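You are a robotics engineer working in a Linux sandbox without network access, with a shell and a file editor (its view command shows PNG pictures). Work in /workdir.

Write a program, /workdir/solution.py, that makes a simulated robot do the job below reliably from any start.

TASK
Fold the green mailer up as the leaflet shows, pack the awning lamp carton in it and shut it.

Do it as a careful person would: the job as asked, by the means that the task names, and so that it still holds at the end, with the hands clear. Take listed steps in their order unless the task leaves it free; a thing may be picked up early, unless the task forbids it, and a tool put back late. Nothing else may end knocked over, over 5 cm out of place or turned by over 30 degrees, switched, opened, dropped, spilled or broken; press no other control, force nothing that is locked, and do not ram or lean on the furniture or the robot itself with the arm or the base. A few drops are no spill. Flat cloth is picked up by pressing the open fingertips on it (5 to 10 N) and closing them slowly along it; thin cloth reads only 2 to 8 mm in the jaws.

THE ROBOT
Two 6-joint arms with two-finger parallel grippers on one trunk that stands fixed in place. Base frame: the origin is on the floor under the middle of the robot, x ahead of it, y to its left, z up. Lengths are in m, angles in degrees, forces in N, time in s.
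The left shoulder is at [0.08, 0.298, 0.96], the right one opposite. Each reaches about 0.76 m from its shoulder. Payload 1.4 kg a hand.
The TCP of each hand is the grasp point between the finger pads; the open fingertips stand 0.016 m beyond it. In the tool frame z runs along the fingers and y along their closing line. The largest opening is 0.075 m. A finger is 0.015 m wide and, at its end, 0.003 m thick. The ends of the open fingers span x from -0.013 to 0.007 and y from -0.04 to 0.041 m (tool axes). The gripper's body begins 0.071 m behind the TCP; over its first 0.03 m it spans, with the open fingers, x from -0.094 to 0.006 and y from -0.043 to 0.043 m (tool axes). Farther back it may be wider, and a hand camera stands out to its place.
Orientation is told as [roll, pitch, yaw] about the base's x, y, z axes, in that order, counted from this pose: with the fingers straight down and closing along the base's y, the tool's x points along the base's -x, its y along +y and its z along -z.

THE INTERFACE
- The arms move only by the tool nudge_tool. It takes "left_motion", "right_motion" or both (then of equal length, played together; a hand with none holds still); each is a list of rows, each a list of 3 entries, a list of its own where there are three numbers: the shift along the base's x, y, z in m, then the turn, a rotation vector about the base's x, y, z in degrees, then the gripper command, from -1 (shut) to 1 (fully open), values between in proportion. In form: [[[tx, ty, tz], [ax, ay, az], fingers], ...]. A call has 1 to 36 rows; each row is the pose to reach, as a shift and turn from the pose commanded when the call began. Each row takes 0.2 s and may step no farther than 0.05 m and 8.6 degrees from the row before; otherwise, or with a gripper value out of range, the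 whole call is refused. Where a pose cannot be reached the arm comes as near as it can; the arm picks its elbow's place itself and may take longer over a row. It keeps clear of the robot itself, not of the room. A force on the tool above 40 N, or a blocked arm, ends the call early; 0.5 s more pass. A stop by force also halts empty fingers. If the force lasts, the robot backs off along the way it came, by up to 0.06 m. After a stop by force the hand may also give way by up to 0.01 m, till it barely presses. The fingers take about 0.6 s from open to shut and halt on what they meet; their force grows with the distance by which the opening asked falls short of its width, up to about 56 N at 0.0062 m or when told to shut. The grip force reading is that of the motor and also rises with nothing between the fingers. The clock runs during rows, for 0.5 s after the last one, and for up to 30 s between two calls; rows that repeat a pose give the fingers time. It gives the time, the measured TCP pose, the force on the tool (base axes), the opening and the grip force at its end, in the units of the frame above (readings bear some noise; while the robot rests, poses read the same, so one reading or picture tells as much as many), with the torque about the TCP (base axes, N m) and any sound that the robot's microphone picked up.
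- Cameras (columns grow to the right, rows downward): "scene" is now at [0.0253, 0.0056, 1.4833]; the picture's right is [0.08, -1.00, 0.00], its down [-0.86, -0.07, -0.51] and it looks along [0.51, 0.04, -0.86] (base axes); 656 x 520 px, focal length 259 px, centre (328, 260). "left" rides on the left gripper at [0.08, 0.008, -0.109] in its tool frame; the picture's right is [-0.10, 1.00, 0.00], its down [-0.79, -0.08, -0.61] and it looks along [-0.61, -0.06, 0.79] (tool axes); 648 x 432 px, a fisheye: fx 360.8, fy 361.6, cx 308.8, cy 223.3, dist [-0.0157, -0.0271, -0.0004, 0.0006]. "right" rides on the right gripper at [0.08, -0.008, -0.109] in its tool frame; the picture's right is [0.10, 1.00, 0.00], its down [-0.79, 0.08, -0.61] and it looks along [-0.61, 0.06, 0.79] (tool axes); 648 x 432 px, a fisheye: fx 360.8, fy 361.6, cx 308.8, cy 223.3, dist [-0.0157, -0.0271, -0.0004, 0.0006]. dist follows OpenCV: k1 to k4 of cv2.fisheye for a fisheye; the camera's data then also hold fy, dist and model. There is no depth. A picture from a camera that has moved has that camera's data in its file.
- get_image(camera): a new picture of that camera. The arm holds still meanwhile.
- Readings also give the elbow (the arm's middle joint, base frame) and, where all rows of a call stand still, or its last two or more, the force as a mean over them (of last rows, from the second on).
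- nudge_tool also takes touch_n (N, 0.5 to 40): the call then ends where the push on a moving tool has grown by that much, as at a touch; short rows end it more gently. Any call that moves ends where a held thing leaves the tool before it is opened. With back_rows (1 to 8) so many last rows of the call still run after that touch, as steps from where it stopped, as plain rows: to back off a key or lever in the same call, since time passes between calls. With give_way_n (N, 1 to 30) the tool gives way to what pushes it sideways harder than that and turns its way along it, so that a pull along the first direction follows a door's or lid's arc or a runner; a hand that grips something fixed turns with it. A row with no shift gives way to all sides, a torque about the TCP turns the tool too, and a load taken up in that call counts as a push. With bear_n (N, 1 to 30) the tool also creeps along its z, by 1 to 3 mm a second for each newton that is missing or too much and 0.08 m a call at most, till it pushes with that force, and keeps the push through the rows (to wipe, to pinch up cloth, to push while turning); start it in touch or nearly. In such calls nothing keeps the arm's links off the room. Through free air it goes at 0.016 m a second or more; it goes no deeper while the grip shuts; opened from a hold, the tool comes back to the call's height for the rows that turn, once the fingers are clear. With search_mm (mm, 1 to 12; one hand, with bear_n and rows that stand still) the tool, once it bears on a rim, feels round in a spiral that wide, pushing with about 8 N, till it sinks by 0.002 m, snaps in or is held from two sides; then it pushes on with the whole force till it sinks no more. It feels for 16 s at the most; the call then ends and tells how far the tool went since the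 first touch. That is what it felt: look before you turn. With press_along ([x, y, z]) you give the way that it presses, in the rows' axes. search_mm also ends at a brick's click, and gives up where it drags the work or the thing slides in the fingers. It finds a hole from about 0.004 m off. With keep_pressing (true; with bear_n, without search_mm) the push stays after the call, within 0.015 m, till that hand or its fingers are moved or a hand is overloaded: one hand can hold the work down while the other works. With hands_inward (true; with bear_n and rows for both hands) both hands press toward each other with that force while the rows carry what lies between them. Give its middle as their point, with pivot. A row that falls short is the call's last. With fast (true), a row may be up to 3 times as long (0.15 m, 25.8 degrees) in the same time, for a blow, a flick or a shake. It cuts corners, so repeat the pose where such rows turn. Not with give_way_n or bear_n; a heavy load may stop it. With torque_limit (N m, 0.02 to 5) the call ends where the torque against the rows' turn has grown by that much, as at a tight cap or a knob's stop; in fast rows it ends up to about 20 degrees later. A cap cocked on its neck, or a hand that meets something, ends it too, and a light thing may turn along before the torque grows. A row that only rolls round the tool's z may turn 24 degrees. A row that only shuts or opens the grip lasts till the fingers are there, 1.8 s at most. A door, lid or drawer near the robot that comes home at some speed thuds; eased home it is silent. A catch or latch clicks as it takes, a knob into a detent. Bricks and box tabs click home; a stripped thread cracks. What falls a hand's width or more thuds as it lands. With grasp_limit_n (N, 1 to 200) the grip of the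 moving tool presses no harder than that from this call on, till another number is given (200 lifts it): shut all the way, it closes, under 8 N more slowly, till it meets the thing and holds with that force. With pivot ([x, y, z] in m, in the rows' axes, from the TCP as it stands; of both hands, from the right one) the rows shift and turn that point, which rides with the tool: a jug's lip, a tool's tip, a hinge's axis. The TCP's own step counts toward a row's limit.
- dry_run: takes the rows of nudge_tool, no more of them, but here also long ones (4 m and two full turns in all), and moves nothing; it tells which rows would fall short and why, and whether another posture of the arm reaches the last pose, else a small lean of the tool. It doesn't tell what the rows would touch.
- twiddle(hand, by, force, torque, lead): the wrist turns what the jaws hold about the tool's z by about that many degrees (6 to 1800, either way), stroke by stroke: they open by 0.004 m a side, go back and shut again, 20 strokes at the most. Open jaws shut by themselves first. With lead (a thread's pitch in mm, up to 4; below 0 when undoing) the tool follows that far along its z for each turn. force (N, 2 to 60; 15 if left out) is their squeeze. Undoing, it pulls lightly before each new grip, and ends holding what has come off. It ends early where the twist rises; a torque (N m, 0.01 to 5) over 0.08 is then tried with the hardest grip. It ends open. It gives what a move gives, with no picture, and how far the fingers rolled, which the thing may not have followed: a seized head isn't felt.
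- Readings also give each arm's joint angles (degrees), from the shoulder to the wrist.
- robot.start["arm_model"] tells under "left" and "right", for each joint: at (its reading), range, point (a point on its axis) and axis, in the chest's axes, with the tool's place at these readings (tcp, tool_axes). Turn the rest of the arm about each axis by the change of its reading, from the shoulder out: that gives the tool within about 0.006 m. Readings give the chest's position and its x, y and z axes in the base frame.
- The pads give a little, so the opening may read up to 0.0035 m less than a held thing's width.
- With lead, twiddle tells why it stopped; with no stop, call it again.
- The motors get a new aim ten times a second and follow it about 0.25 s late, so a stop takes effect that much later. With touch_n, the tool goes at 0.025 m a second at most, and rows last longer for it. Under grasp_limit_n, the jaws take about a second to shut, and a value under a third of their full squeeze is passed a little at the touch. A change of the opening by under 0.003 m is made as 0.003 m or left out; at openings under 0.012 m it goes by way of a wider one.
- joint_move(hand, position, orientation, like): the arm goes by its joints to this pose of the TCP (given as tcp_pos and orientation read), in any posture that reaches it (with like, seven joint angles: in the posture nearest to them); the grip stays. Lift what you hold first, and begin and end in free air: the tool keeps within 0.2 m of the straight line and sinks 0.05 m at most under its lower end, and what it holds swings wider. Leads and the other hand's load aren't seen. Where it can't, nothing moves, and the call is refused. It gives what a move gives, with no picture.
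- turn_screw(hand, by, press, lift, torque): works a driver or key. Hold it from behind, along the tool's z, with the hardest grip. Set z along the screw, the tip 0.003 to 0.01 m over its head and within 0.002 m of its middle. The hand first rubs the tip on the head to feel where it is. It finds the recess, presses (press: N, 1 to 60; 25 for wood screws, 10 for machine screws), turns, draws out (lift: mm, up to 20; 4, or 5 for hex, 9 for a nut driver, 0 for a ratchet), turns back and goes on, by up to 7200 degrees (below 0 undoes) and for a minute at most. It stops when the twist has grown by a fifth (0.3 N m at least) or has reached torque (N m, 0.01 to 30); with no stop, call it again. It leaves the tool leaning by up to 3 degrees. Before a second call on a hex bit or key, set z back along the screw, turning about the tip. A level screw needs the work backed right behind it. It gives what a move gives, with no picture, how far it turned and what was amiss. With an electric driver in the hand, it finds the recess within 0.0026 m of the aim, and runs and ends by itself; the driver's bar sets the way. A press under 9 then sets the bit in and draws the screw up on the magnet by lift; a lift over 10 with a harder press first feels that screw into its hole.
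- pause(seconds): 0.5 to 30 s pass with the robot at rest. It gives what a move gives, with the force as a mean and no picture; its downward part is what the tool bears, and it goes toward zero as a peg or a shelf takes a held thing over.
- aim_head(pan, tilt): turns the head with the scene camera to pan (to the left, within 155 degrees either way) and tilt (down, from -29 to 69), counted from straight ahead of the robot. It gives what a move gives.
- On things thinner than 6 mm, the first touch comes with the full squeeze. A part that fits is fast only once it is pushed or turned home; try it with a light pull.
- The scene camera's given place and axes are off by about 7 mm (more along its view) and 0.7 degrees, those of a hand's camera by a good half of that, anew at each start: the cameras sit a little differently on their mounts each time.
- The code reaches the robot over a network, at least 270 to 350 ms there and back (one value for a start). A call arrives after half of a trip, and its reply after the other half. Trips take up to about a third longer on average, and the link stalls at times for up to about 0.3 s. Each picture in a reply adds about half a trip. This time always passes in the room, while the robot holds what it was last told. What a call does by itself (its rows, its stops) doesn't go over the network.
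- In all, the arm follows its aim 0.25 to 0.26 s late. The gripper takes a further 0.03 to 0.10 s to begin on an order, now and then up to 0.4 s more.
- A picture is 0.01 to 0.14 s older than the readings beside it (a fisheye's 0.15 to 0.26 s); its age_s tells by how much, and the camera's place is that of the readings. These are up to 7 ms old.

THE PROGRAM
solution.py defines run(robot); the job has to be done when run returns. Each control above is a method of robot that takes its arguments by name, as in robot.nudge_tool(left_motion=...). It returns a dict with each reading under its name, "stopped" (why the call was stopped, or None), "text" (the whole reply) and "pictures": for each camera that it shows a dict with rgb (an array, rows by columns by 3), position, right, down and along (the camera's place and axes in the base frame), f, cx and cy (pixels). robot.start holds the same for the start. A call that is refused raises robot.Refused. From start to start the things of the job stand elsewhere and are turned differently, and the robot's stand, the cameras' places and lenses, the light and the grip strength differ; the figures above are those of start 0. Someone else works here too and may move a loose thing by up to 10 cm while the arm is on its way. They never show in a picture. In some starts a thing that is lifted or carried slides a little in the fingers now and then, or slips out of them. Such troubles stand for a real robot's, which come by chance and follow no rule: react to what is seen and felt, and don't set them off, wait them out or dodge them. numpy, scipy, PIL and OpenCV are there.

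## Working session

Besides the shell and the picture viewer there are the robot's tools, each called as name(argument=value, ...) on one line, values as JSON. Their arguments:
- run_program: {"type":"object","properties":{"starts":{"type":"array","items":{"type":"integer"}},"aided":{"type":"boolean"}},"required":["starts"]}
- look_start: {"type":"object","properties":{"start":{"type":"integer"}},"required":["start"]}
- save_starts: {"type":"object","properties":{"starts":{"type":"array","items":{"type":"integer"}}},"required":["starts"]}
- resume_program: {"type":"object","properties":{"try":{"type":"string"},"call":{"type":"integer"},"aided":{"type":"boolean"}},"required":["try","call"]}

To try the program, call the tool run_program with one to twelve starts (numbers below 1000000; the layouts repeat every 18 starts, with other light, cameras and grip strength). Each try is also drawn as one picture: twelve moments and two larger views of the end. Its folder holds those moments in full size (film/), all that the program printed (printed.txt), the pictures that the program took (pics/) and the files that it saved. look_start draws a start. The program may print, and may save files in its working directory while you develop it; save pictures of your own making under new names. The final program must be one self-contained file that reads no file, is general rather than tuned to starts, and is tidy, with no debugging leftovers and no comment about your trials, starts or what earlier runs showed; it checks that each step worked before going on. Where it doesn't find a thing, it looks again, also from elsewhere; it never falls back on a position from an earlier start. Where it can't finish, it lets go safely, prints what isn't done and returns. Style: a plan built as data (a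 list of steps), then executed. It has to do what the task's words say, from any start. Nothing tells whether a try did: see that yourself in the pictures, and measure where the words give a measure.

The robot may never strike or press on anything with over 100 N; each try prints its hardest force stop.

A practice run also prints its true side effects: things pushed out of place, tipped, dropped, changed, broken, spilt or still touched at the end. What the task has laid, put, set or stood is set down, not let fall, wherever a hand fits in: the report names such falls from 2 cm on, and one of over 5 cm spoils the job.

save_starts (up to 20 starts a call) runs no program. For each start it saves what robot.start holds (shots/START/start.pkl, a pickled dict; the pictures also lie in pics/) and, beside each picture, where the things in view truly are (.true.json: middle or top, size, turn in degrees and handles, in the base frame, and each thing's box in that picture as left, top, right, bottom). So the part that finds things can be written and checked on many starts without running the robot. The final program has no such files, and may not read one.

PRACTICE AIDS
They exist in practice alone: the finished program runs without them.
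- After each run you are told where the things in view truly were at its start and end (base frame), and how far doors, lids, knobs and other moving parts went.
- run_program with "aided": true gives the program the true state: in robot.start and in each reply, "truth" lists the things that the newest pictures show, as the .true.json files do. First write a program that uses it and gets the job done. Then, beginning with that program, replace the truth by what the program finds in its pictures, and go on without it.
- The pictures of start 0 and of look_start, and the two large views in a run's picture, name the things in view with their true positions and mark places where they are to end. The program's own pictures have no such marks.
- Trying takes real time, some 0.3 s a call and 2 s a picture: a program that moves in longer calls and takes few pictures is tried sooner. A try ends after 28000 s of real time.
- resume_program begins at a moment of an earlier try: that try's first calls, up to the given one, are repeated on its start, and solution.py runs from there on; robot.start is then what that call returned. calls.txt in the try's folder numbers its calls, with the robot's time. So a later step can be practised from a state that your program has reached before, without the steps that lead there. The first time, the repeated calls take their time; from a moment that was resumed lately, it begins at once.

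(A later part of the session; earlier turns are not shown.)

```bash
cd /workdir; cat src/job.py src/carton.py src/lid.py
```

```text
class Failed(Exception):
    """A step has not done what it should."""


def expect(holds, otherwise):
    if not holds:
        raise Failed(otherwise)


class Job(Rig):
    """The robot with what it believes: the poses of the mailer (`box`) and the carton, and the creases' angles.
    Ways are given in the mailer's frame."""

    def __init__(self, robot):
        super().__init__(robot)
        self.mounts = {side: fit_mount(View(robot.start["pictures"][side]), side, arm.opening) for side, arm in self.arms.items()}
        self.belief, self.angle, self.table, self.places, self.attempt = Belief(), {}, None, [], 0
        self.put(MAILER_AT, place_at(0.35, 0, -90))

    def recall(self):
        self.box, self.carton = self.belief.mailer(), self.belief.carton()
        self.angle.update(self.belief.angles())
        for arm in self.arms.values():
            arm.offset = self.belief.offset(arm.side)

    def put(self, at, T, spread=0.01):
        self.belief.put(at, T, spread)
        self.recall()

    def bend(self, angles, spread, surely=False):
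        for name, angle in angles.items():
            self.belief.bend(name, angle, spread, surely)
        self.recall()

    def fix(self, angles):
        for name, angle in angles.items():
            self.belief.fix(name, angle)
        self.recall()

    def view(self, side=None):
        """A new picture from a hand, or from the head."""
        picture = self.note(self.robot.get_image(camera=side or "scene"))["pictures"][side or "scene"]
        if side:
            self.belief.repose(side, self.arms[side].joints)
        view = View(picture, side, self.arms[side].joints, self.mounts[side]) if side else View(picture)
        self.belief.set_camera(view)
        return view

    def look(self, *arms):
        """Brings the belief up to date with the head's camera and some hands'; tells whether the things are where they were."""
        views = [self.view(), *(self.view(arm.side) for arm in arms)]
        canvases, held = list(map(Canvas, views)), any(arm.holding for arm in self.arms.values())
        mailer = [] if held else self.find_again(views[0], MAILER, fold(self.angle), self.box, 30e-4)
        carton = self.find_again(views[0], CARTON, CARTON_FACES, self.carton, 6e-4) if self.belief.carton_on_table else []
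        for T in carton:
            self.put(CARTON_AT, T)
        self.belief.loosen()
        guesses = [self.belief]
        for T in mailer:
            guesses.append(copy.deepcopy(self.belief))
            guesses[-1].put(MAILER_AT, T)
        self.belief = max(guesses, key=lambda belief: belief.fit(canvases))
        self.recall()
        return self.belief is guesses[0] and not carton

    def find_again(self, view, shape, faces, T, least):
        """Where else a thing may be, if more than some area of its colour shows where it is not believed to be."""
        evidence = self.table.evidence(view, shape)
        showing = ndimage.binary_opening(evidence > 0.7, np.ones((2, 2)))

        def stray(T):
            return np.sum(showing * (1 - grown(shadow(view.T[:3, 3], shape, carried(T, faces)), 0.012))) * CELL ** 2

        found = search(view, evidence, shape, faces, T, 90)[0] if stray(T) > least else T
        return [found] if stray(found) < stray(T) - 0.7 * least and not close_to(found, T, 0.018, 8) else []

    def now(self, arm):
        return arm.wanted().carried(inverse(self.box))

    def measured(self, arm):
        return inverse(self.box) @ arm.measured()

    def tries(self, arm, *ways, step=FAST, grip=None):
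        """Takes a hand through some ways; tells whether it got through."""
        return self.move({arm: [w.but(pace=min(w.pace, step)).carried(self.box) for w in ways]}, grip)

    def go(self, arm, *ways, **how):
        expect(self.tries(arm, *ways, **how), f"the {arm.side} hand was stopped")


HALF_TURNS = [pose(rz(a)) for a in (0, np.pi)]

# Grips across the carton's width, in its frame: the hand's lean along it, its place along it, and the camera's side.
CARTON_GRIPS = [way(vec(shift, 0, 0.002 - 0.008 * np.cos(np.radians(lean))), leaning(-RIGHT, lean, camera * RIGHT), OPEN)
                for lean, shift, camera in ((24, -0.02, -1), (32, -0.02, -1), (24, -0.004, -1), (32, -0.004, -1), (12, -0.02, -1), (0, 0.015, 1),
                                            (15, 0, 1), (30, -0.01, 1), (42, -0.025, -1), (42, -0.025, 1))]


def carton_move(job, arm, goals, skews=((0, 0),), need=0.01):
    """How much room a hand has to take the carton and set it down, with its grip and its ways there.
    The jaws may be tilted and turned a little against the carton, which then settles in them."""
    placed, found = fold(job.angle), []

    def rooms_of(w):
        return (room(job, arm, w.but(shift=h * UP), placed) for h in (0, 0.06))

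    for grip in CARTON_GRIPS:
        takes = [grip.carried(inverse(job.box) @ job.carton @ H @ pose(rz(np.radians(b)) @ rx(np.radians(a)))) for a, b in skews for H in HALF_TURNS]
        puts = [grip.but(opening=0.062).carried(inverse(job.box) @ goal @ H) for goal in goals for H in HALF_TURNS]
        take, put = (best_of(ways, rooms_of, need) for ways in (takes, puts))
        found.append((min(*rooms_of(take), *rooms_of(put)), grip, take, put))
        if found[-1][0] >= need:
            break
    return max(found, key=lambda f: f[0])


def move_carton(job, arm, grip, take, put):
    """Takes the carton and sets it down; if the way is barred, it is set back."""
    on_carton = take.carried(inverse(job.carton) @ job.box)
    arrive(job, arm, take.but(shift=0.06 * UP))
    take = on_carton.carried(inverse(job.box) @ job.carton)
    job.go(arm, take.but(shift=0.03 * UP), take, step=0.012)
    job.go(arm, *[take.but(opening=0)] * 3, grip=9 + 3 * min(job.attempt, 2))
    trace('taken')
    expect(arm.opening > 0.045, "the jaws have missed the carton")
    arm.load, job.belief.carton_on_table = apply(inverse(grip.T), CARTON_POINTS), False
    try:
        for goal in (put, put, take):
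            if arm.opening > 0.045 and carry(job, arm, goal.but(opening=0)):
                job.tries(arm, goal, goal, goal.but(shift=0.06 * UP), grip=200, step=0.02)
                return
        raise Failed("the carton has slipped from the jaws")
    finally:
        arm.load = None
        job.put(CARTON_AT, arm.measured() @ inverse(grip.T), 0.012)


def carry(job, arm, held):
    """Lifts the held carton, takes it over its place and lowers it till it bears; tells whether it got there."""
    try:
        here = slack(job.now(arm))
        job.go(arm, here.but(shift=0.012 * UP, pace=0.002), here.but(shift=max(0.012, 0.075 - here.T[2, 3]) * UP), step=0.02)
        arrive(job, arm, held.but(shift=0.09 * UP - 0.03 * AWAY))
    except Failed:
        return False
    job.tries(arm, held.but(shift=0.075 * UP - 0.006 * AWAY), held.but(shift=0.012 * UP), held.but(push=-UP, pace=GENTLE), step=0.015)
    trace('set')
    return arm.opening > 0.045 and job.measured(arm)[2, 3] < held.T[2, 3] + 0.015


def draw_carton(job, arm):
    """Shut fingers reach over the carton's far edge and draw it toward the shoulder."""
    inward = unit((arm_base(arm.side) - job.carton[:3, 3]) * (1, 1, 0))
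    near = np.sign(inward @ job.carton[:3, :3])

    def at(option, distance, force=0):
        tip = apply(job.carton, vec(0.032, -CARTON_SIZE[1] / 2, 0) * near + 0.012 * UP) - 0.018 * inward
        R = leaning(inward, option[0], inward) @ rz(np.radians(option[1]))
        return way(tip + distance * inward, R, 0, push=force * (0.4 * inward - UP)).carried(inverse(job.box))

    option = first_with_room(job, arm, [(lean, roll) for lean in range(30, 76, 3) for roll in (0, 45, -45, 70, -70)], lambda o: [
        (at(o, d, 2).but(shift=h * UP), {}) for d in (0, 0.08) for h in (0, 0.025)], 0.008)
    arrive(job, arm, at(option, 0).but(shift=0.025 * UP))
    job.go(arm, at(option, 0).but(shift=0.02 * UP), at(option, 0).but(pace=GENTLE), at(option, 0, 2), at(option, 0.08, 2),
           at(option, 0.08), at(option, 0.075).but(shift=0.05 * UP), step=0.012)
    job.put(CARTON_AT, pose(p=0.06 * inward) @ job.carton, 0.02)


def bare_places(job, arm):
    """Poses for the carton on the bare table, handy for an arm and clear of the work; the best first."""
    handy = vec(0.34, -0.23 * MIRROR[arm.side])

    def merit(T):
        points = apply(T, CARTON_POINTS)
        spare = min(job.table.from_edge(points) - 0.02, job.table.from_others(points) - 0.04, from_work(job, points) - 0.015, 0)
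        return 10 * min(spare, job.table.from_leaflet(points).min() - 0.08) - np.linalg.norm(T[:2, 3] - handy)

    shifts = [vec(x, y * MIRROR[arm.side]) for x in np.arange(-0.06, 0.25, 0.03) for y in np.arange(-0.33, 0.07, 0.03)]
    places = sorted((place_at(*handy + shift, yaw) @ CARTON_LYING for shift in shifts for yaw in (0, 45, 90, 135)), key=merit, reverse=True)
    return places[:10]


def set_aside(job, arm):
    """Brings the carton to a bare place beside the work, or at least nearer."""
    free, *move = carton_move(job, arm, bare_places(job, arm), [(0, 0), *[(a, b) for a in (0, -12, 12) for b in (-15, 15)]])
    trace('aside', round(free, 3))
    if free > 0.008:
        move_carton(job, arm, *move)
    else:
        draw_carton(job, arm)


def pack(job, arm):
    """Lays the carton in the box, if the hand can take it there from where it lies; else it is brought to a better place."""
    places = [pose(rz(-MIRROR[arm.side] * np.radians(turned)), (0, v, CARD)) for turned, v in ((0, -0.004), (0, -0.012), (9, -0.009), (17, -0.005))]
    free, *move = carton_move(job, arm, [job.box @ T @ CARTON_LYING for T in places], need=0.008)
    trace('packing', round(free, 3))
    if free < 0.001 - 0.007 * job.attempt:
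        return set_aside(job, arm)
    move_carton(job, arm, *move)
    for make_way in (stand_by, park):
        make_way(job, arm)
        view = job.view()
        found, share = search(view, job.table.evidence(view, CARTON), CARTON, CARTON_FACES, job.carton, 90)
        trace('packed', round(share, 2), (1e3 * (inverse(job.box) @ found)[:2, 3]).round())
        if share > 0.5:
            job.put(CARTON_AT, found)
            job.belief.carton_on_table = np.any(np.abs(inverse(job.box) @ found)[:2, 3] > (0.045, 0.045))
            return


def fold_flap(job, arm, to=118):
    """Pinches the tuck flap by its corner and turns it over, while the lid leans back."""
    start = job.angle

    def angles(t, option):
        return {**start, "flap": start["flap"] + t * (to - start["flap"]), "lid": start["lid"] + t * (option[0] - start["lid"])}

    def at(t, option, loaded=True):
        now, slant = angles(t, option), np.radians(option[1])
        placed, pointing = fold(now), -np.cos(slant) * AWAY - np.sin(slant) * arm.out
        tip = apply(placed["flap"], 0.066 * arm.out + vec(0, 0.292, CARD / 2))
        flap, lid = (loaded * spring(name, now[name], start[name]) for name in ("flap", "lid"))
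        push = placed["lid"][:3, 2] * (lid - flap) / (FLAP_V - LID_V)
        return way(tip, placed["flap"][:3, :3] @ aim(pointing, option[2] * np.cross(pointing, UP)), 0, push=push,
                   twist=flap * RIGHT + np.cross((crease("flap", now)[0] - tip) * (0, 1, 1), push))

    options = [(lid, slant, camera) for lid in (-15, -22, -30) for slant in (70, 55, 80) for camera in (-1, 1)]
    option = first_with_room(job, arm, options, lambda o: [
        (along(at(0, o), -0.07).but(opening=0.036), {}), *[(at(t, o), angles(t, o)) for t in (1, 0.5, 0)]], 0.018)
    pinch(job, arm, lambda: at(0, option, False), "lid", "flap")
    start = dict(job.angle)
    job.bend({"flap": rest_after(to) - 5, "lid": min(start["lid"], option[0] / 2)}, 6)
    job.go(arm, *[at(t, option) for t in steps(0, 1, 0.05)], step=0.015)
    trace('folded', option)
    job.go(arm, *[at(t, option, False) for t in steps(1, (rest_after(to) - start["flap"]) / (to - start["flap"]), 0.06)], step=0.015)
    unpinch(job, arm)


FINGER_END = np.array([(x, y, 0) for x in (-0.0076, 0.006) for y in (0, 0.0025)])


def fold_wing(job, arm, back=0):
    """One finger turns a wing from behind; then the other gets behind the lid, and they squeeze the two together.
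    They may bend the lid back by an angle meanwhile, to leave the box wider open."""
    name, start = arm.side + " wing", job.angle

    def angles(angle):
        lid = [start["lid"], *max(start["lid"], 1) + vec(4, 8, 8, 4, 0)]
        return {**start, name: angle, "lid": np.interp(angle, (min(start[name], 20), min(start[name], 20) + 5, 30, 60, 85, 105), lid)}

    def at(angle, option, loaded=True):
        lean, camera, turned = option
        placed = fold(angles(angle))
        a, behind_lid = np.radians(turned * np.interp(angle, (120, 165), (1, 0))), -placed["lid"][:3, 2]
        down = -placed["lid"][:3, 1]
        level = np.cos(a) * arm.out + np.sin(a) * behind_lid
        R = aim(np.cos(np.radians(lean)) * down - np.sin(np.radians(lean)) * level, camera * down)
        touch = apply(placed[name], (WING_U + np.interp(angle, (0, 90, 140), (0.035, 0.037, 0.034))) * arm.out + 0.205 * AWAY)
        normal = placed[name][:3, 2]
        across = R[:, 1] * np.sign(R[:, 1] @ behind_lid)
        tip = touch - normal * max(0, (FINGER_END * (1, np.sign(R[:, 1] @ -across), 1) @ R.T @ normal).max())
        to_lid = apply(inverse(placed["lid"]), tip)[2] / (across @ behind_lid)
        opening = np.clip(to_lid + np.interp(angle, (85, 100, 120), (0.03, 0.008, 0)), 0.008, OPEN) if angle > 85 else OPEN
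        push = loaded * spring(name, angle, start[name]) / 0.036 * normal
        return way(tip, R, opening, -behind_lid, push=push - (angle > 100) * (push @ behind_lid) * behind_lid)

    options = [(lean, camera, turned) for turned in (15, 8, 0) for lean in (80, 70, 60, 50, 40) for camera in (1, -1)]
    option = first_with_room(job, arm, options, lambda o: [
        (at(start[name], o).but(shift=0.03 * arm.out + 0.012 * AWAY), {}), *[(at(a, o), angles(a)) for a in (170, 130, 90, 45)]])
    arrive(job, arm, at(start[name], option, False).but(shift=0.012 * AWAY + 0.04 * arm.out), name)
    start = dict(job.angle)
    job.bend({name: start[name] + 30}, 25)
    job.go(arm, at(start[name], option, False).but(shift=0.012 * AWAY), *[at(a, option) for a in steps(start[name], 100, 6)], step=0.012, grip=25)
    trace('turned', option)
    job.go(arm, *[at(a, option) for a in steps(100, 165, 6)], *[at(170, option, False).but(opening=0)] * 3, step=0.012)
    trace('squeezed')
    expect(0.0036 < arm.opening < 0.016, f"the {name} has slipped")
    job.fix({name: 102})

    def leant(w, angle, force=0):
        return w.but(push=force * AWAY).carried(about(*crease("lid", start), -angle))

    squeezed, opened = at(170, option, False).but(opening=0), [at(a, option, False) for a in steps(170, 85, 12)]
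    job.bend({"lid": angles(170)["lid"] - 0.45 * back}, 3)
    job.go(arm, *[leant(squeezed, t * back, t * back / 15) for t in (0.3, 0.6, 1)], step=0.015)
    job.pause(10)
    job.go(arm, *[leant(w, 0.45 * back) for w in (squeezed, *opened, opened[-1].but(shift=0.03 * arm.out))], step=0.015, grip=200)


def close_lid(job, arm, half=45, turned=52, entered=70):
    """One finger presses on the tuck flap and so lowers the lid, while the second keeps it from springing up. The other hand
    backs the box up, and the flap is turned in behind the front wall. At last the lid is pressed home."""
    start, helper = job.angle, job.other(arm)

    def angles(slope):
        rest = start["flap"]
        return {**start, "lid": slope, "flap": np.interp(slope, (min(start["lid"], 14), 15, half, turned), (rest, rest + 8, rest + 12, 116))}

    def axes(lean, option):
        return aim(about(vec(0, 0, 0), RIGHT, lean)[:3, :3] @ -UP - np.tan(np.radians(option[2])) * arm.out, arm.out)

    def at(slope, option, loaded=True):
        now = angles(slope)
        placed = fold(now)
        R = axes(np.clip(slope + now["flap"] / 2 - 90, np.interp(slope, (10, 45), (option[1], 5)), 30), option)
        front = apply(placed["flap"], option[0] * arm.out + (FLAP_V + 0.034) * AWAY)
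        span = (0.002 + apply(inverse(placed["lid"]), front)[2]) / abs(R[:, 1] @ placed["lid"][:3, 2])
        levers = [np.cross(RIGHT, front - crease(name, now)[0]) for name in ("lid", "flap")]
        push = np.linalg.solve([*levers, RIGHT], [spring(name, now[name], start[name]) for name in ("lid", "flap")] + [0])
        return way(front, R, span if slope >= half else at(half, option).opening, -AWAY, push=loaded * push, pace=0.008)

    def pressing(slope, force):
        M = fold(angles(slope))["lid"]
        return way(apply(M, option[0] * arm.out + (FLAP_V - 0.025) * AWAY), axes(np.interp(slope, (entered, 85), (28, 10)), option), 0.06, AWAY, push=force * M[:3, 2], pace=GENTLE)

    def backing(option, posture):
        tip = apply(fold(start)["back"], option[0] * arm.out + posture[2] * helper.out + vec(0, HALF_V + 0.05, -0.006))
        return way(tip, leaning(np.sin(np.radians(posture[0])) * helper.out - np.cos(np.radians(posture[0])) * AWAY, posture[1], helper.out), 0)

    def rooms_of(both):
        yield room(job, helper, backing(*both).but(push=-6 * AWAY), partner=at(turned, both[0]).but(shift=0.012 * AWAY)) - 0.004
        yield from (room(job, helper, backing(*both).but(shift=h * (UP + 0.5 * AWAY)), fold(angles(half)), partner=at(half, both[0])) for h in (0, 0.05))
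        yield from (room(job, arm, at(a, both[0]), fold(angles(a))) for a in (start["lid"], entered, turned, 30))

    option, posture = best_of([((u, lean, slant), (bearing, slope, aside)) for aside in (0.005, 0.014) for u in (-0.02, -0.035) for lean, slant in ((14, 18), (22, 18), (14, 28), (22, 28))
                               for bearing in (120, 110, 130) for slope in (45, 55)], rooms_of)
    arrive(job, arm, at(start["lid"], option, False).but(shift=0.03 * UP, pace=FAST), "lid", "flap")
    start, stop = dict(job.angle), backing(option, posture)
    job.bend({"lid": half, "flap": start["flap"] + 25}, 10)
    job.go(arm, at(start["lid"], option, False).but(shift=0.008 * UP), *[at(a, option) for a in steps(start["lid"], half, 3)], grip=200)
    trace('lowered', option, posture)
    arrive(job, helper, stop.but(shift=0.05 * UP + 0.025 * AWAY))
    job.bend({"lid": 88, "flap": 90}, 4)
    job.go(helper, stop.but(shift=0.012 * AWAY), stop, step=0.008)
    trace('backs')

    def backed(*ways):
        paths = {arm: ways, helper: [stop.but(push=-max(0, w.push[1] + 0.1 * (w.push[2] - 1.2)) * AWAY) for w in ways]}
        expect(job.move({a: [w.carried(job.box) for w in path] for a, path in paths.items()}), "the lid was stopped")

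    backed(*[at(a, option) for a in steps(half, turned, 0.5)])
    trace('turned')
    backed(*[at(a, option) for a in steps(turned, entered, 1)])
    trace('entered')
    backed(*[pressing(entered + 4, 3)] * 2)
    job.go(arm, *[pressing(a, 4) for a in steps(entered + 4, 90, 2)], pressing(90, 8))
    trace('shut')
    job.go(helper, stop.but(shift=0.012 * AWAY), stop.but(shift=0.06 * UP + 0.025 * AWAY))
    job.pause(30)
    job.go(arm, pressing(90, 0), pressing(90, 0).but(shift=0.06 * UP, pace=FAST))
    for hand in (helper, arm):
        stand_by(job, hand)
    job.belief.question(("lid", "flap"), 80)
    job.look(helper, arm)
```

```bash
cd /workdir; cat src/plan.py src/hands.py
```

```text
def survey(job):
    """Finds the things with the head's camera, and learns the cameras' errors from a first look of each hand."""
    for arm in job.arms.values():
        park(job, arm)
    for pan, tilt in ((0, 58), (-25, 54), (25, 54), (0, 42), (0, 68)):
        job.note(job.robot.aim_head(pan=pan, tilt=tilt))
        view = job.view()
        mailer, seen = search(view, table_map(view, view.colours.evidence[MAILER]), MAILER, FLAT, job.box, 180)
        covered = silhouette(view, MAILER, carried(mailer, FLAT))
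        if seen > 0.6 and view.colours.wood.mean() > 0.01:
            evidence = Table(view, covered).evidence(view, CARTON)
            carton, seen = search(view, evidence, CARTON, CARTON_FACES, place_at(0.55, 0, 0) @ CARTON_LYING, 90)
        if seen > 0.6:
            break
    expect(seen > 0.6, "the mailer or the carton is not to be seen")
    covered += silhouette(view, CARTON, carried(carton, CARTON_FACES))
    job.table = Table(view, covered)
    job.put(MAILER_AT, mailer, 0.03)
    job.put(CARTON_AT, carton, 0.03)
    job.belief.absorb(view)
    job.recall()
    for arm in job.arms.values():
        stand_by(job, arm)
        job.look(arm)
    job.belief.set_camera(view)
    job.table = Table(view, covered)


# Where the hands work beside the blank, and where the table must bear it and the fingers.
HAND_SPOTS = np.array([(u, v, 0) for u, v in both_halves([(END_U, 0), (0.17, 0.093)])])
BORNE = np.array([(u, v, 0) for u, v in both_halves([(END_U + 0.012, 0), (0.05, -LID_V - 0.012)])])


def from_work(job, points):
    """How far points lie outside the room that the work needs, from where the blank is to where it is folded up."""
    points, places = points * (1, 1, 0) + TABLE * UP, [job.box, *job.places]
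    passed = [blend(places[0], places[1], 0.5), *places]
    local = np.vstack([apply(inverse(T), points) for T in passed])
    spots = np.vstack([apply(T, HAND_SPOTS) for T in job.places])
    return min(MAILER.clearance(FLAT, local).min() - 0.03, np.linalg.norm(points[:, None] - spots, axis=2).min() - 0.1)


def work_places(job, side):
    """For the arm of one side as the nearer one: how poor the best places for the work are; where the blank can lie flat;
    and where it is folded up once its lid is off the table."""
    table, s = job.table, MIRROR[side]
    raised = np.vstack([apply(M, MAILER.rings[name]) for name, M in fold({"back": 36}).items()])
    blank = np.vstack([MAILER.points[::3], HAND_SPOTS * 1.08])
    options = sorted((((x - 0.41) / 0.03) ** 2 + ((y - 0.17) / 0.04) ** 2 + (turn_by / 12) ** 2, x, -s * y, turn_by - 90)
                     for x in np.arange(0.41, 0.5, 0.01) for y in np.arange(0.09, 0.26, 0.01) for turn_by in range(-25, 26, 5))
    best = np.inf, None, None
    for cost, *where in options:
        if cost > best[0]:
            break
        T = place_at(*where)
        nearer = [T @ pose(p=-d * AWAY) for d in np.arange(0.04 if table.from_edge(apply(T, -0.1 * AWAY[None])) > 0.02 else 0, 0.116, 0.005)]
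        flat = next((F for F in nearer if table.from_leaflet(apply(F, MAILER.rings["flap"])).min() > 0.008), nearer[-1])
        lacking = vec(0.015 - min(table.from_others(apply(P, blank)) for P in (T, flat)), 0.015 - table.from_leaflet(apply(T, raised)).min(),
                      0.012 - table.from_edge(apply(T, BORNE)), 0.012 - table.from_edge(apply(flat, BORNE[[0, 3]])))
        cost += np.sum((np.maximum(lacking, 0) / 0.003) ** 2)
        if cost < best[0]:
            best = cost, flat, T
    return best[0] + ((best[2][1, 3] - job.box[1, 3]) / 0.15) ** 2, *best[1:]


class Step:
    """An action of one arm. A step with a goal is left out while that holds, and is checked by a look afterward."""

    def __init__(self, action, arm, *arguments, goal=None, tries=2):
        self.action, self.arm, self.arguments, self.goal, self.tries = action, arm, arguments, goal, tries


def make_plan(job):
    """The stages of the job, each with its steps. The near arm is the one on whose side the mailer is folded."""
    places = {side: work_places(job, side) for side in SIDES}
    near = job.arms[min(SIDES, key=lambda side: places[side][0])]
    far, s = job.other(near), MIRROR[near.side]
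    job.places = flat, work = places[near.side][1:]
    packer = min((near, far), key=lambda arm: np.linalg.norm(arm_base(arm.side) - job.carton[:3, 3]) - 0.15 * (arm is far))
    trace('plan', near.side, packer.side, round(places[near.side][0], 1), [(*T[:2, 3].round(3).tolist(), round(bearing(T))) for T in job.places])

    def bent(name, least):
        return lambda: job.angle[name] > least

    def fixed(name):
        return lambda: name in job.belief.fixed

    def lies_at(T, distance=0.025, degrees=6):
        return lambda: close_to(job.box, T, distance, degrees)

    def moved(arm, x, y, turn_by, press):
        T = place_at(x, -s * y, -90 - s * turn_by)
        return Step(move_box, arm, T, press, goal=lambda: lies_at(T)() and arm.holding)

    def started(side, name):
        return Step(pry, near, f"{side} {name}", goal=bent(f"{side} {name}", 7), tries=4)

    def locked(arm, clicks):
        return Step(lock_wall, arm, clicks, goal=fixed(arm.side + " inner"))

    def back_ear(arm, u):
        return [started(arm.side, "back ear"), Step(stand_by, arm), Step(hold_blank, job.other(arm), u, 0.05),
                Step(fold_back_ear, arm, goal=bent(arm.side + " back ear", 72)), Step(stand_by, job.other(arm))]

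    def front_ear(arm):
        return [front_held(job.other(arm)), Step(fold_front_ear, arm, goal=bent(arm.side + " front ear", 68)),
                Step(fold_outer_wall, arm, goal=bent(arm.side + " outer", 30), tries=3), Step(stand_by, arm)]

    def front_held(arm):
        return Step(hold_front, arm, goal=lambda: arm.holding and gripping(arm))

    cleared = Step(set_aside, packer, goal=lambda: from_work(job, apply(job.carton, CARTON_POINTS)) > 0, tries=4)
    laid_out = [cleared, Step(park, far), started(near.side, "back ear"), Step(drag, near, near.side + " back ear", flat, goal=lies_at(flat))]
    return [
        ("lay the blank out and start its side panels",
         [*laid_out, started(near.side, "inner"), started(far.side, "back ear"), started(far.side, "inner")]),
        ("crease the near back ear", back_ear(near, 0.03)),
        ("crease the far back ear", back_ear(far, 0.02)),
        ("raise the back wall",
         [Step(hold_blank, far, 0.05, -0.03), Step(raise_back, near, 0, goal=bent("back", 15)),
          Step(raise_back, near, 30, goal=bent("back", 31)), Step(let_go, far), Step(park, far)]),
        ("draw the blank to the work place",
         [cleared, started(near.side, "inner"), Step(drag, near, near.side + " inner", work, goal=lies_at(work, 0.02, 5))]),
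        ("raise the front wall", [Step(raise_front, far, goal=bent("front", 68), tries=1), Step(stand_by, far)]),
        ("fold the far front ear in", [*front_ear(far), Step(release_front, near), Step(stand_by, near)]),
        ("fold the near front ear in", front_ear(near)[:-1]),
        ("roll the far side wall in",
         [front_held(far), Step(stand_back, near), Step(set_front, far, tries=1), locked(far, 2),
          Step(unpinch, near)]),
        ("roll the near side wall in",
         [Step(take_wall, far, goal=lambda: gripping(far)), locked(near, 4), Step(unpinch, near), Step(press_top, near), Step(stand_by, near)]),
        ("fold the near wing",
         [moved(far, 0.39, 0.17, 24, 3), Step(unpinch, far), Step(press_top, far), Step(hold_box, far, {"lid": 2, near.side + " wing": 120}),
          Step(fold_wing, near, goal=fixed(near.side + " wing"), tries=3), Step(stand_by, far)]),
        ("fold the tuck flap and the far wing",
         [moved(near, 0.37, 0.14, -18, 11), Step(fold_flap, far, goal=bent("flap", 30)),
          Step(fold_wing, far, 26, goal=fixed(far.side + " wing"), tries=4), Step(stand_by, far), Step(unpinch, near), Step(stand_by, near)]),
        ("pack the carton", [Step(pack, packer, goal=lambda: not job.belief.carton_on_table, tries=5)]),
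        ("shut the lid", [Step(close_lid, near, goal=bent("lid", 80), tries=1)]),
    ]


def do_step(job, step):
    for job.attempt in range(step.tries):
        if step.goal and step.goal():
            return
        trace('==', step.action.__name__, step.arm.side[0], *[a for a in step.arguments if isinstance(a, str)])
        try:
            step.action(job, step.arm, *step.arguments)
            if not step.goal:
                return
        except Failed as failure:
            print(f"{step.action.__name__}: {failure}")
            withdraw(job, step.arm)
            job.belief.take_back()
        job.look(step.arm)
    expect(step.goal and step.goal(), f"{step.action.__name__} has not worked")


def recover(job):
    """Frees both hands and looks at the mailer anew."""
    for arm in job.arms.values():
        withdraw(job, arm)
    if "back" not in job.belief.fixed:
        job.bend({"back": min(job.angle["back"], rest_after(85))}, 5, surely=True)
    job.look()
    for arm in job.arms.values():
        try:
            stand_by(job, arm)
        except Failed:
            withdraw(job, arm)
    job.belief.question(name for name in CREASES if "top" not in name)
    job.look(*job.arms.values())


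def do_stage(job, title, stage, rounds=3):
    """Tells whether a stage got done; after a failure it is begun again with free hands."""
    for _ in range(rounds):
        try:
            for step in stage:
                do_step(job, step)
            return True
        except Failed as failure:
            print(f"{title}: {failure}")
            recover(job)
    return False


def run(robot):
    job = Job(robot)
    try:
        survey(job)
        plan = make_plan(job)
        while plan and do_stage(job, *plan[0]):
            plan.pop(0)
        print("Not done: " + "; ".join(title for title, _ in plan) if plan else "The mailer is folded, packed and shut.")
        for arm in job.arms.values():
            park(job, arm)
    except (Failed, robot.Refused) as failure:
        print(f"Given up: {failure}")
        for arm in job.arms.values():
            withdraw(job, arm)


def holding(job, arm, spot, posture, force, against=(0, 0, 0)):
    """Shut fingers that press on the floor, no harder than the joints bear.
    A posture is the wrist's bearing (from the robot's side outward), its lean, and the camera's bearing."""
    toward, camera = (np.sin(a) * arm.out - np.cos(a) * AWAY for a in np.radians((posture[0], posture[2])))
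    w = way(spot + 0.004 * UP, leaning(toward, posture[1], camera), 0, push=vec(*against) - UP)
    strain = arm.strain(solve(arm.side, job.box @ w.T)[0], w.carried(job.box))
    return w.but(push=w.push * min(force, 0.15 / np.abs(strain).max()))


def bear_down(job, arm, w, pace=0.025):
    """Lands and presses; the height at which the hand has come to rest tells how far to command it."""
    job.go(arm, slack(w).but(shift=0.016 * UP, pace=pace), slack(w).but(pace=GENTLE),
           *[w.but(push=f * w.push * UP) for f in (0.05, 0.15, 0.3, 0.45, 0.6)])
    for shares in ((0.7, 0.8, 0.9), (1,)):
        w = w.but(shift=(job.measured(arm) - w.T)[:3, 3] * UP)
        job.go(arm, *[w.but(push=f * w.push) for f in shares])
    arm.keep_holding()
    trace('holds')


def hold_down(job, arm, options, later):
    """Presses the floor down in the first of some ways that keeps clear of where the panels get to later."""
    w = first_with_room(job, arm, options, lambda w: [(w, later), (w, {}), (slack(w).but(shift=0.08 * UP), {})])
    arrive(job, arm, slack(w).but(shift=0.075 * UP))
    bear_down(job, arm, w)


def hold_blank(job, arm, u, v):
    postures = [(side, lean, side) for lean in (25, 35, 45) for side in (90, 70, 50, 30)]
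    hold_down(job, arm, [holding(job, arm, u * arm.out + v * AWAY, posture, 14) for posture in postures], {})


def hold_box(job, arm, later):
    postures = [(side, lean, side + camera) for lean in (28, 22) for side in (25, 50, 70) for camera in (-30, 0, 30)]
    hold_down(job, arm, [holding(job, arm, 0.015 * arm.out + v * AWAY, p, 16) for v in (-0.018, -0.01, -0.002) for p in postures], later)


def slip_under(under, aside):
    """Ways by which shut fingers come down beside a raised edge and slide under it along the table."""
    low = under.but(shift=-0.002 * UP)
    return [under.but(shift=0.018 * aside + 0.015 * UP, pace=STEADY), low.but(shift=0.015 * aside, pace=GENTLE),
            low.but(shift=0.015 * aside, push=-1.5 * UP), low.but(push=-UP - aside, pace=0.005)]


def pinch(job, arm, grasp, *creases, low=False):
    """Takes a panel between the jaws, where `grasp` tells; one that lies low is scooped up."""
    opening = 0.056 if low else 0.036
    around = grasp().but(opening=opening)
    aside = unit(-around.T[:3, 2] * (1, 1, 0)) if low else -around.T[:3, 2]
    arrive(job, arm, around.but(shift=0.03 * aside + 0.04 * UP if low else 0.07 * aside), *creases)
    around = grasp().but(opening=opening)
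    if low:
        lowest = around.T[2, 3] + TIP * around.T[2, 2] - 0.03 * abs(around.T[2, 1]) - 0.007 * abs(around.T[2, 0])
        around = around.but(shift=(0.002 - lowest) * UP)
        job.go(arm, *slip_under(around, aside))
    else:
        job.go(arm, along(around, -0.04), around, step=0.02)
    job.go(arm, *[around.but(opening=0)] * 3, grip=200)
    trace('pinched')
    expect(0.0005 < arm.opening < 0.015, "the jaws have missed the card")


def shift_to(job, arm, goal):
    """Draws the mailer to a place by what the hand has pinched."""
    for _ in range(3):
        if close_to(job.box, goal, 0.008, 2):
            break
        got_there = job.tries(arm, job.now(arm).carried(inverse(job.box) @ goal), step=0.02)
        job.put(MAILER_AT, goal if got_there else job.box, 0.012)
        expect(got_there and arm.opening > 0.0005, "the mailer has slipped from the jaws")
        job.look(arm)
        trace('dragged')


# Where a flat panel is started: a point on its crease, the way to its end, and its length.
STARTS = {**{f"{side} inner": (s * INNER_U * RIGHT, s * RIGHT, 0.061) for side, s in MIRROR.items()},
          **{f"{side} back ear": (vec(s * EAR_U, 0.093, 0), s * RIGHT, 0.0624) for side, s in MIRROR.items()}}


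def pry(job, arm, name):
    """Starts a flat panel: one finger holds its root down, the other lifts its end by friction."""
    root, out, length = STARTS[name]
    level = 3.0

    def at(z, lean, push=(0, 0, 0), opening=OPEN, inward=0.0, option=None):
        a = np.radians(slant if option is None else option)
        inner_tip = root + (length + 0.006 - OPEN + inward) * out + (z + 0.006 * np.sin(a)) * UP
        return way(inner_tip, leaning(out, lean, -AWAY) @ ry(-a), opening, -out, push=push)

    def tilted(leans, inward):
        return [at(CARD + 0.0025 * np.sin(np.radians(max(0, -a))), a, press, length, inward).but(opening=0) for a in leans]

    tilt, slant = first_with_room(job, arm, [(tilt, slant) for tilt in (38, 33) for slant in range(0, 41, 4)], lambda o: [
        (at(z, lean, -f * UP, option=o[1]), {}) for z, lean, f in ((0.06, level, 0), (0, level, 0), (0, level, 11), (0, -o[0], 11), (0.04, -o[0], 0))])
    arrive(job, arm, at(0.05, level), name)
    job.go(arm, at(0.022, level), step=0.02)
    expect(job.look(arm), "something has been moved")
    job.bend({name: 13}, 7)
    force = min(11, *(0.054 / give(job, arm, at(0, a), UP) for a in (level, -tilt)))
    press, grip = -force * UP, round(0.42 * force, 1)
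    for _ in range(2):
        if job.tries(arm, at(0.009, level), *[at(CARD, level, t * press) for t in (0, 0.2, 0.45, 0.7, 1, 1)], step=0.0035):
            break
    trace('landed')
    if job.attempt % 2:
        caught = job.tries(arm, *tilted([*np.arange(level, -2, -0.4), -2.8, -4], 0.003), grip=grip)
    else:
        job.go(arm, *[at(CARD, a, press, length - 0.003, 0.003) for a in (1.2, 1.2, 0.6, 0.6)], grip=200)
        caught = job.tries(arm, *tilted([0, -1.5, -4], 0.005), grip=grip)
    trace('caught', round(force, 1), tilt, slant)
    if caught and arm.opening > 0.6 * length:
        job.tries(arm, *tilted(np.linspace(-4, -tilt, 11), 0.004), grip=grip)
    trace('tilted')
    here = job.now(arm).but(opening=OPEN)
    here = here.but(shift=(OPEN - arm.opening + 0.004) / 2 * np.sign(here.T[:3, 1] @ out) * here.T[:3, 1])
    job.go(arm, here.but(push=0.5 * here.push * UP), *[slack(here).but(shift=h * UP) for h in (0.005, 0.04)], at(0.07, -10), grip=200)


def drag(job, arm, name, goal):
    """Scoops a started panel up and draws the blank to a place by it."""
    root, out, length = STARTS[name]
    before = job.angle[name]

    def at(angle, slant):
        M = fold({**job.angle, name: angle})[name]
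        return way(apply(M, root + (length - 0.024) * out + CARD / 2 * UP), M[:3, :3] @ aim(-out, -AWAY) @ ry(-np.radians(slant)), 0.056)

    expect(before > 5, f"the {name} lies flat")
    angle, slant = first_with_room(job, arm, [(angle, slant) for slant in range(0, 41, 5) for angle in (45, 52, 60)], lambda o: [
        (at(*o).but(shift=d * (out + 1.3 * UP)).carried(M), {}) for d in (0, 0.03) for M in (np.eye(4), inverse(job.box) @ goal)])
    pinch(job, arm, lambda: at(angle, slant), name, low=True)
    job.bend({name: angle - 5}, 10)
    shift_to(job, arm, goal)
    job.bend({name: max(before, rest_after(angle - 3))}, 7)
    loose = slack(job.now(arm)).but(T=job.measured(arm), opening=0.05)
    job.go(arm, loose, loose.but(shift=0.025 * out + 0.015 * UP), loose.but(shift=0.03 * out + 0.04 * UP))


def pinch_front(job, arm, angle):
    """Pinches the front wall and turns it to an angle."""

    def at(option, angle, opening=0.0):
        u, slant, camera = option[0], np.radians(option[1]), option[2] * arm.out
        M = fold({"front": angle})["front"]
        R = M[:3, :3] @ aim(np.cos(slant) * AWAY - np.sin(slant) * arm.out, camera)
        return way(apply(M, u * arm.out + vec(0, 0.023 - LID_V, CARD / 2)), R, opening)

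    def rooms_of(o):
        yield from (room(job, arm, along(at(o, job.angle["front"], 0.036), d), fold(job.angle)) for d in (0, -0.07))
        yield room(job, arm, at(o, angle).but(push=-5 * UP))

    option = best_of([(u, slant, camera) for slant in (32, 24, 40, 16) for u in (0.05, 0.035) for camera in (-1, 1)], rooms_of)
    pinch(job, arm, lambda: at(option, job.angle["front"]), "front")
    return at(option, angle)


def hold_front(job, arm):
    """Holds the front wall a little short of upright, and presses it on the table."""
    held = pinch_front(job, arm, 80)
    job.go(arm, *[held.but(push=-f * UP) for f in (0, 2, 4, 5)])
    arm.keep_holding()
    job.bend({"front": 81}, 1)
    trace('holds')


def release_front(job, arm):
    job.bend({"front": 83}, 4)
    unpinch(job, arm)


def set_front(job, arm, to=88.5):
    """Turns the held front wall all but upright, so that its ears lie low, and lets it go."""
    before, turned = apply(job.measured(arm), TIP * UP), 0
    for _ in range(3):
        held, across = job.now(arm), job.measured(arm)[:3, 1]
        short = np.clip(to - np.degrees(np.arctan2(across[1], across[2])) % 180, -20, 20)
        if abs(short) > 1:
            job.go(arm, *[held.carried(about(*crease("front"), a)) for a in steps(0, short, 4)], step=0.01)
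            turned += short
            trace('upright', round(short, 1), round((apply(job.measured(arm), TIP * UP) - before)[1] * 1e3, 1))
    followed = np.degrees((apply(job.measured(arm), TIP * UP) - before)[1] / before[2])
    expect(followed > turned - 4.5, "the front wall is blocked")
    job.bend({"front": to}, 1)
    unpinch(job, arm)


def take_wall(job, arm):
    """Pinches a doubled side wall."""
    R = leaning(arm.out, 0, -AWAY) @ ry(-np.radians(20))
    pinch(job, arm, lambda: way(0.104 * arm.out + vec(0, -0.012, 0.03), R, 0))


def move_box(job, arm, goal, press):
    """Draws the finished box to a place by the wall that the hand has, or else by its front wall, and holds it down there."""
    if not gripping(arm):
        job.go(arm, pinch_front(job, arm, 90))
    arm.holding = None
    job.go(arm, job.now(arm).but(push=-2 * UP))
    shift_to(job, arm, goal)
    job.go(arm, *[job.now(arm).but(push=-f * UP) for f in steps(2, press, 2)])
    arm.keep_holding()


def gripping(arm):
    return arm.asked == 0 and arm.opening > 0.0005
```

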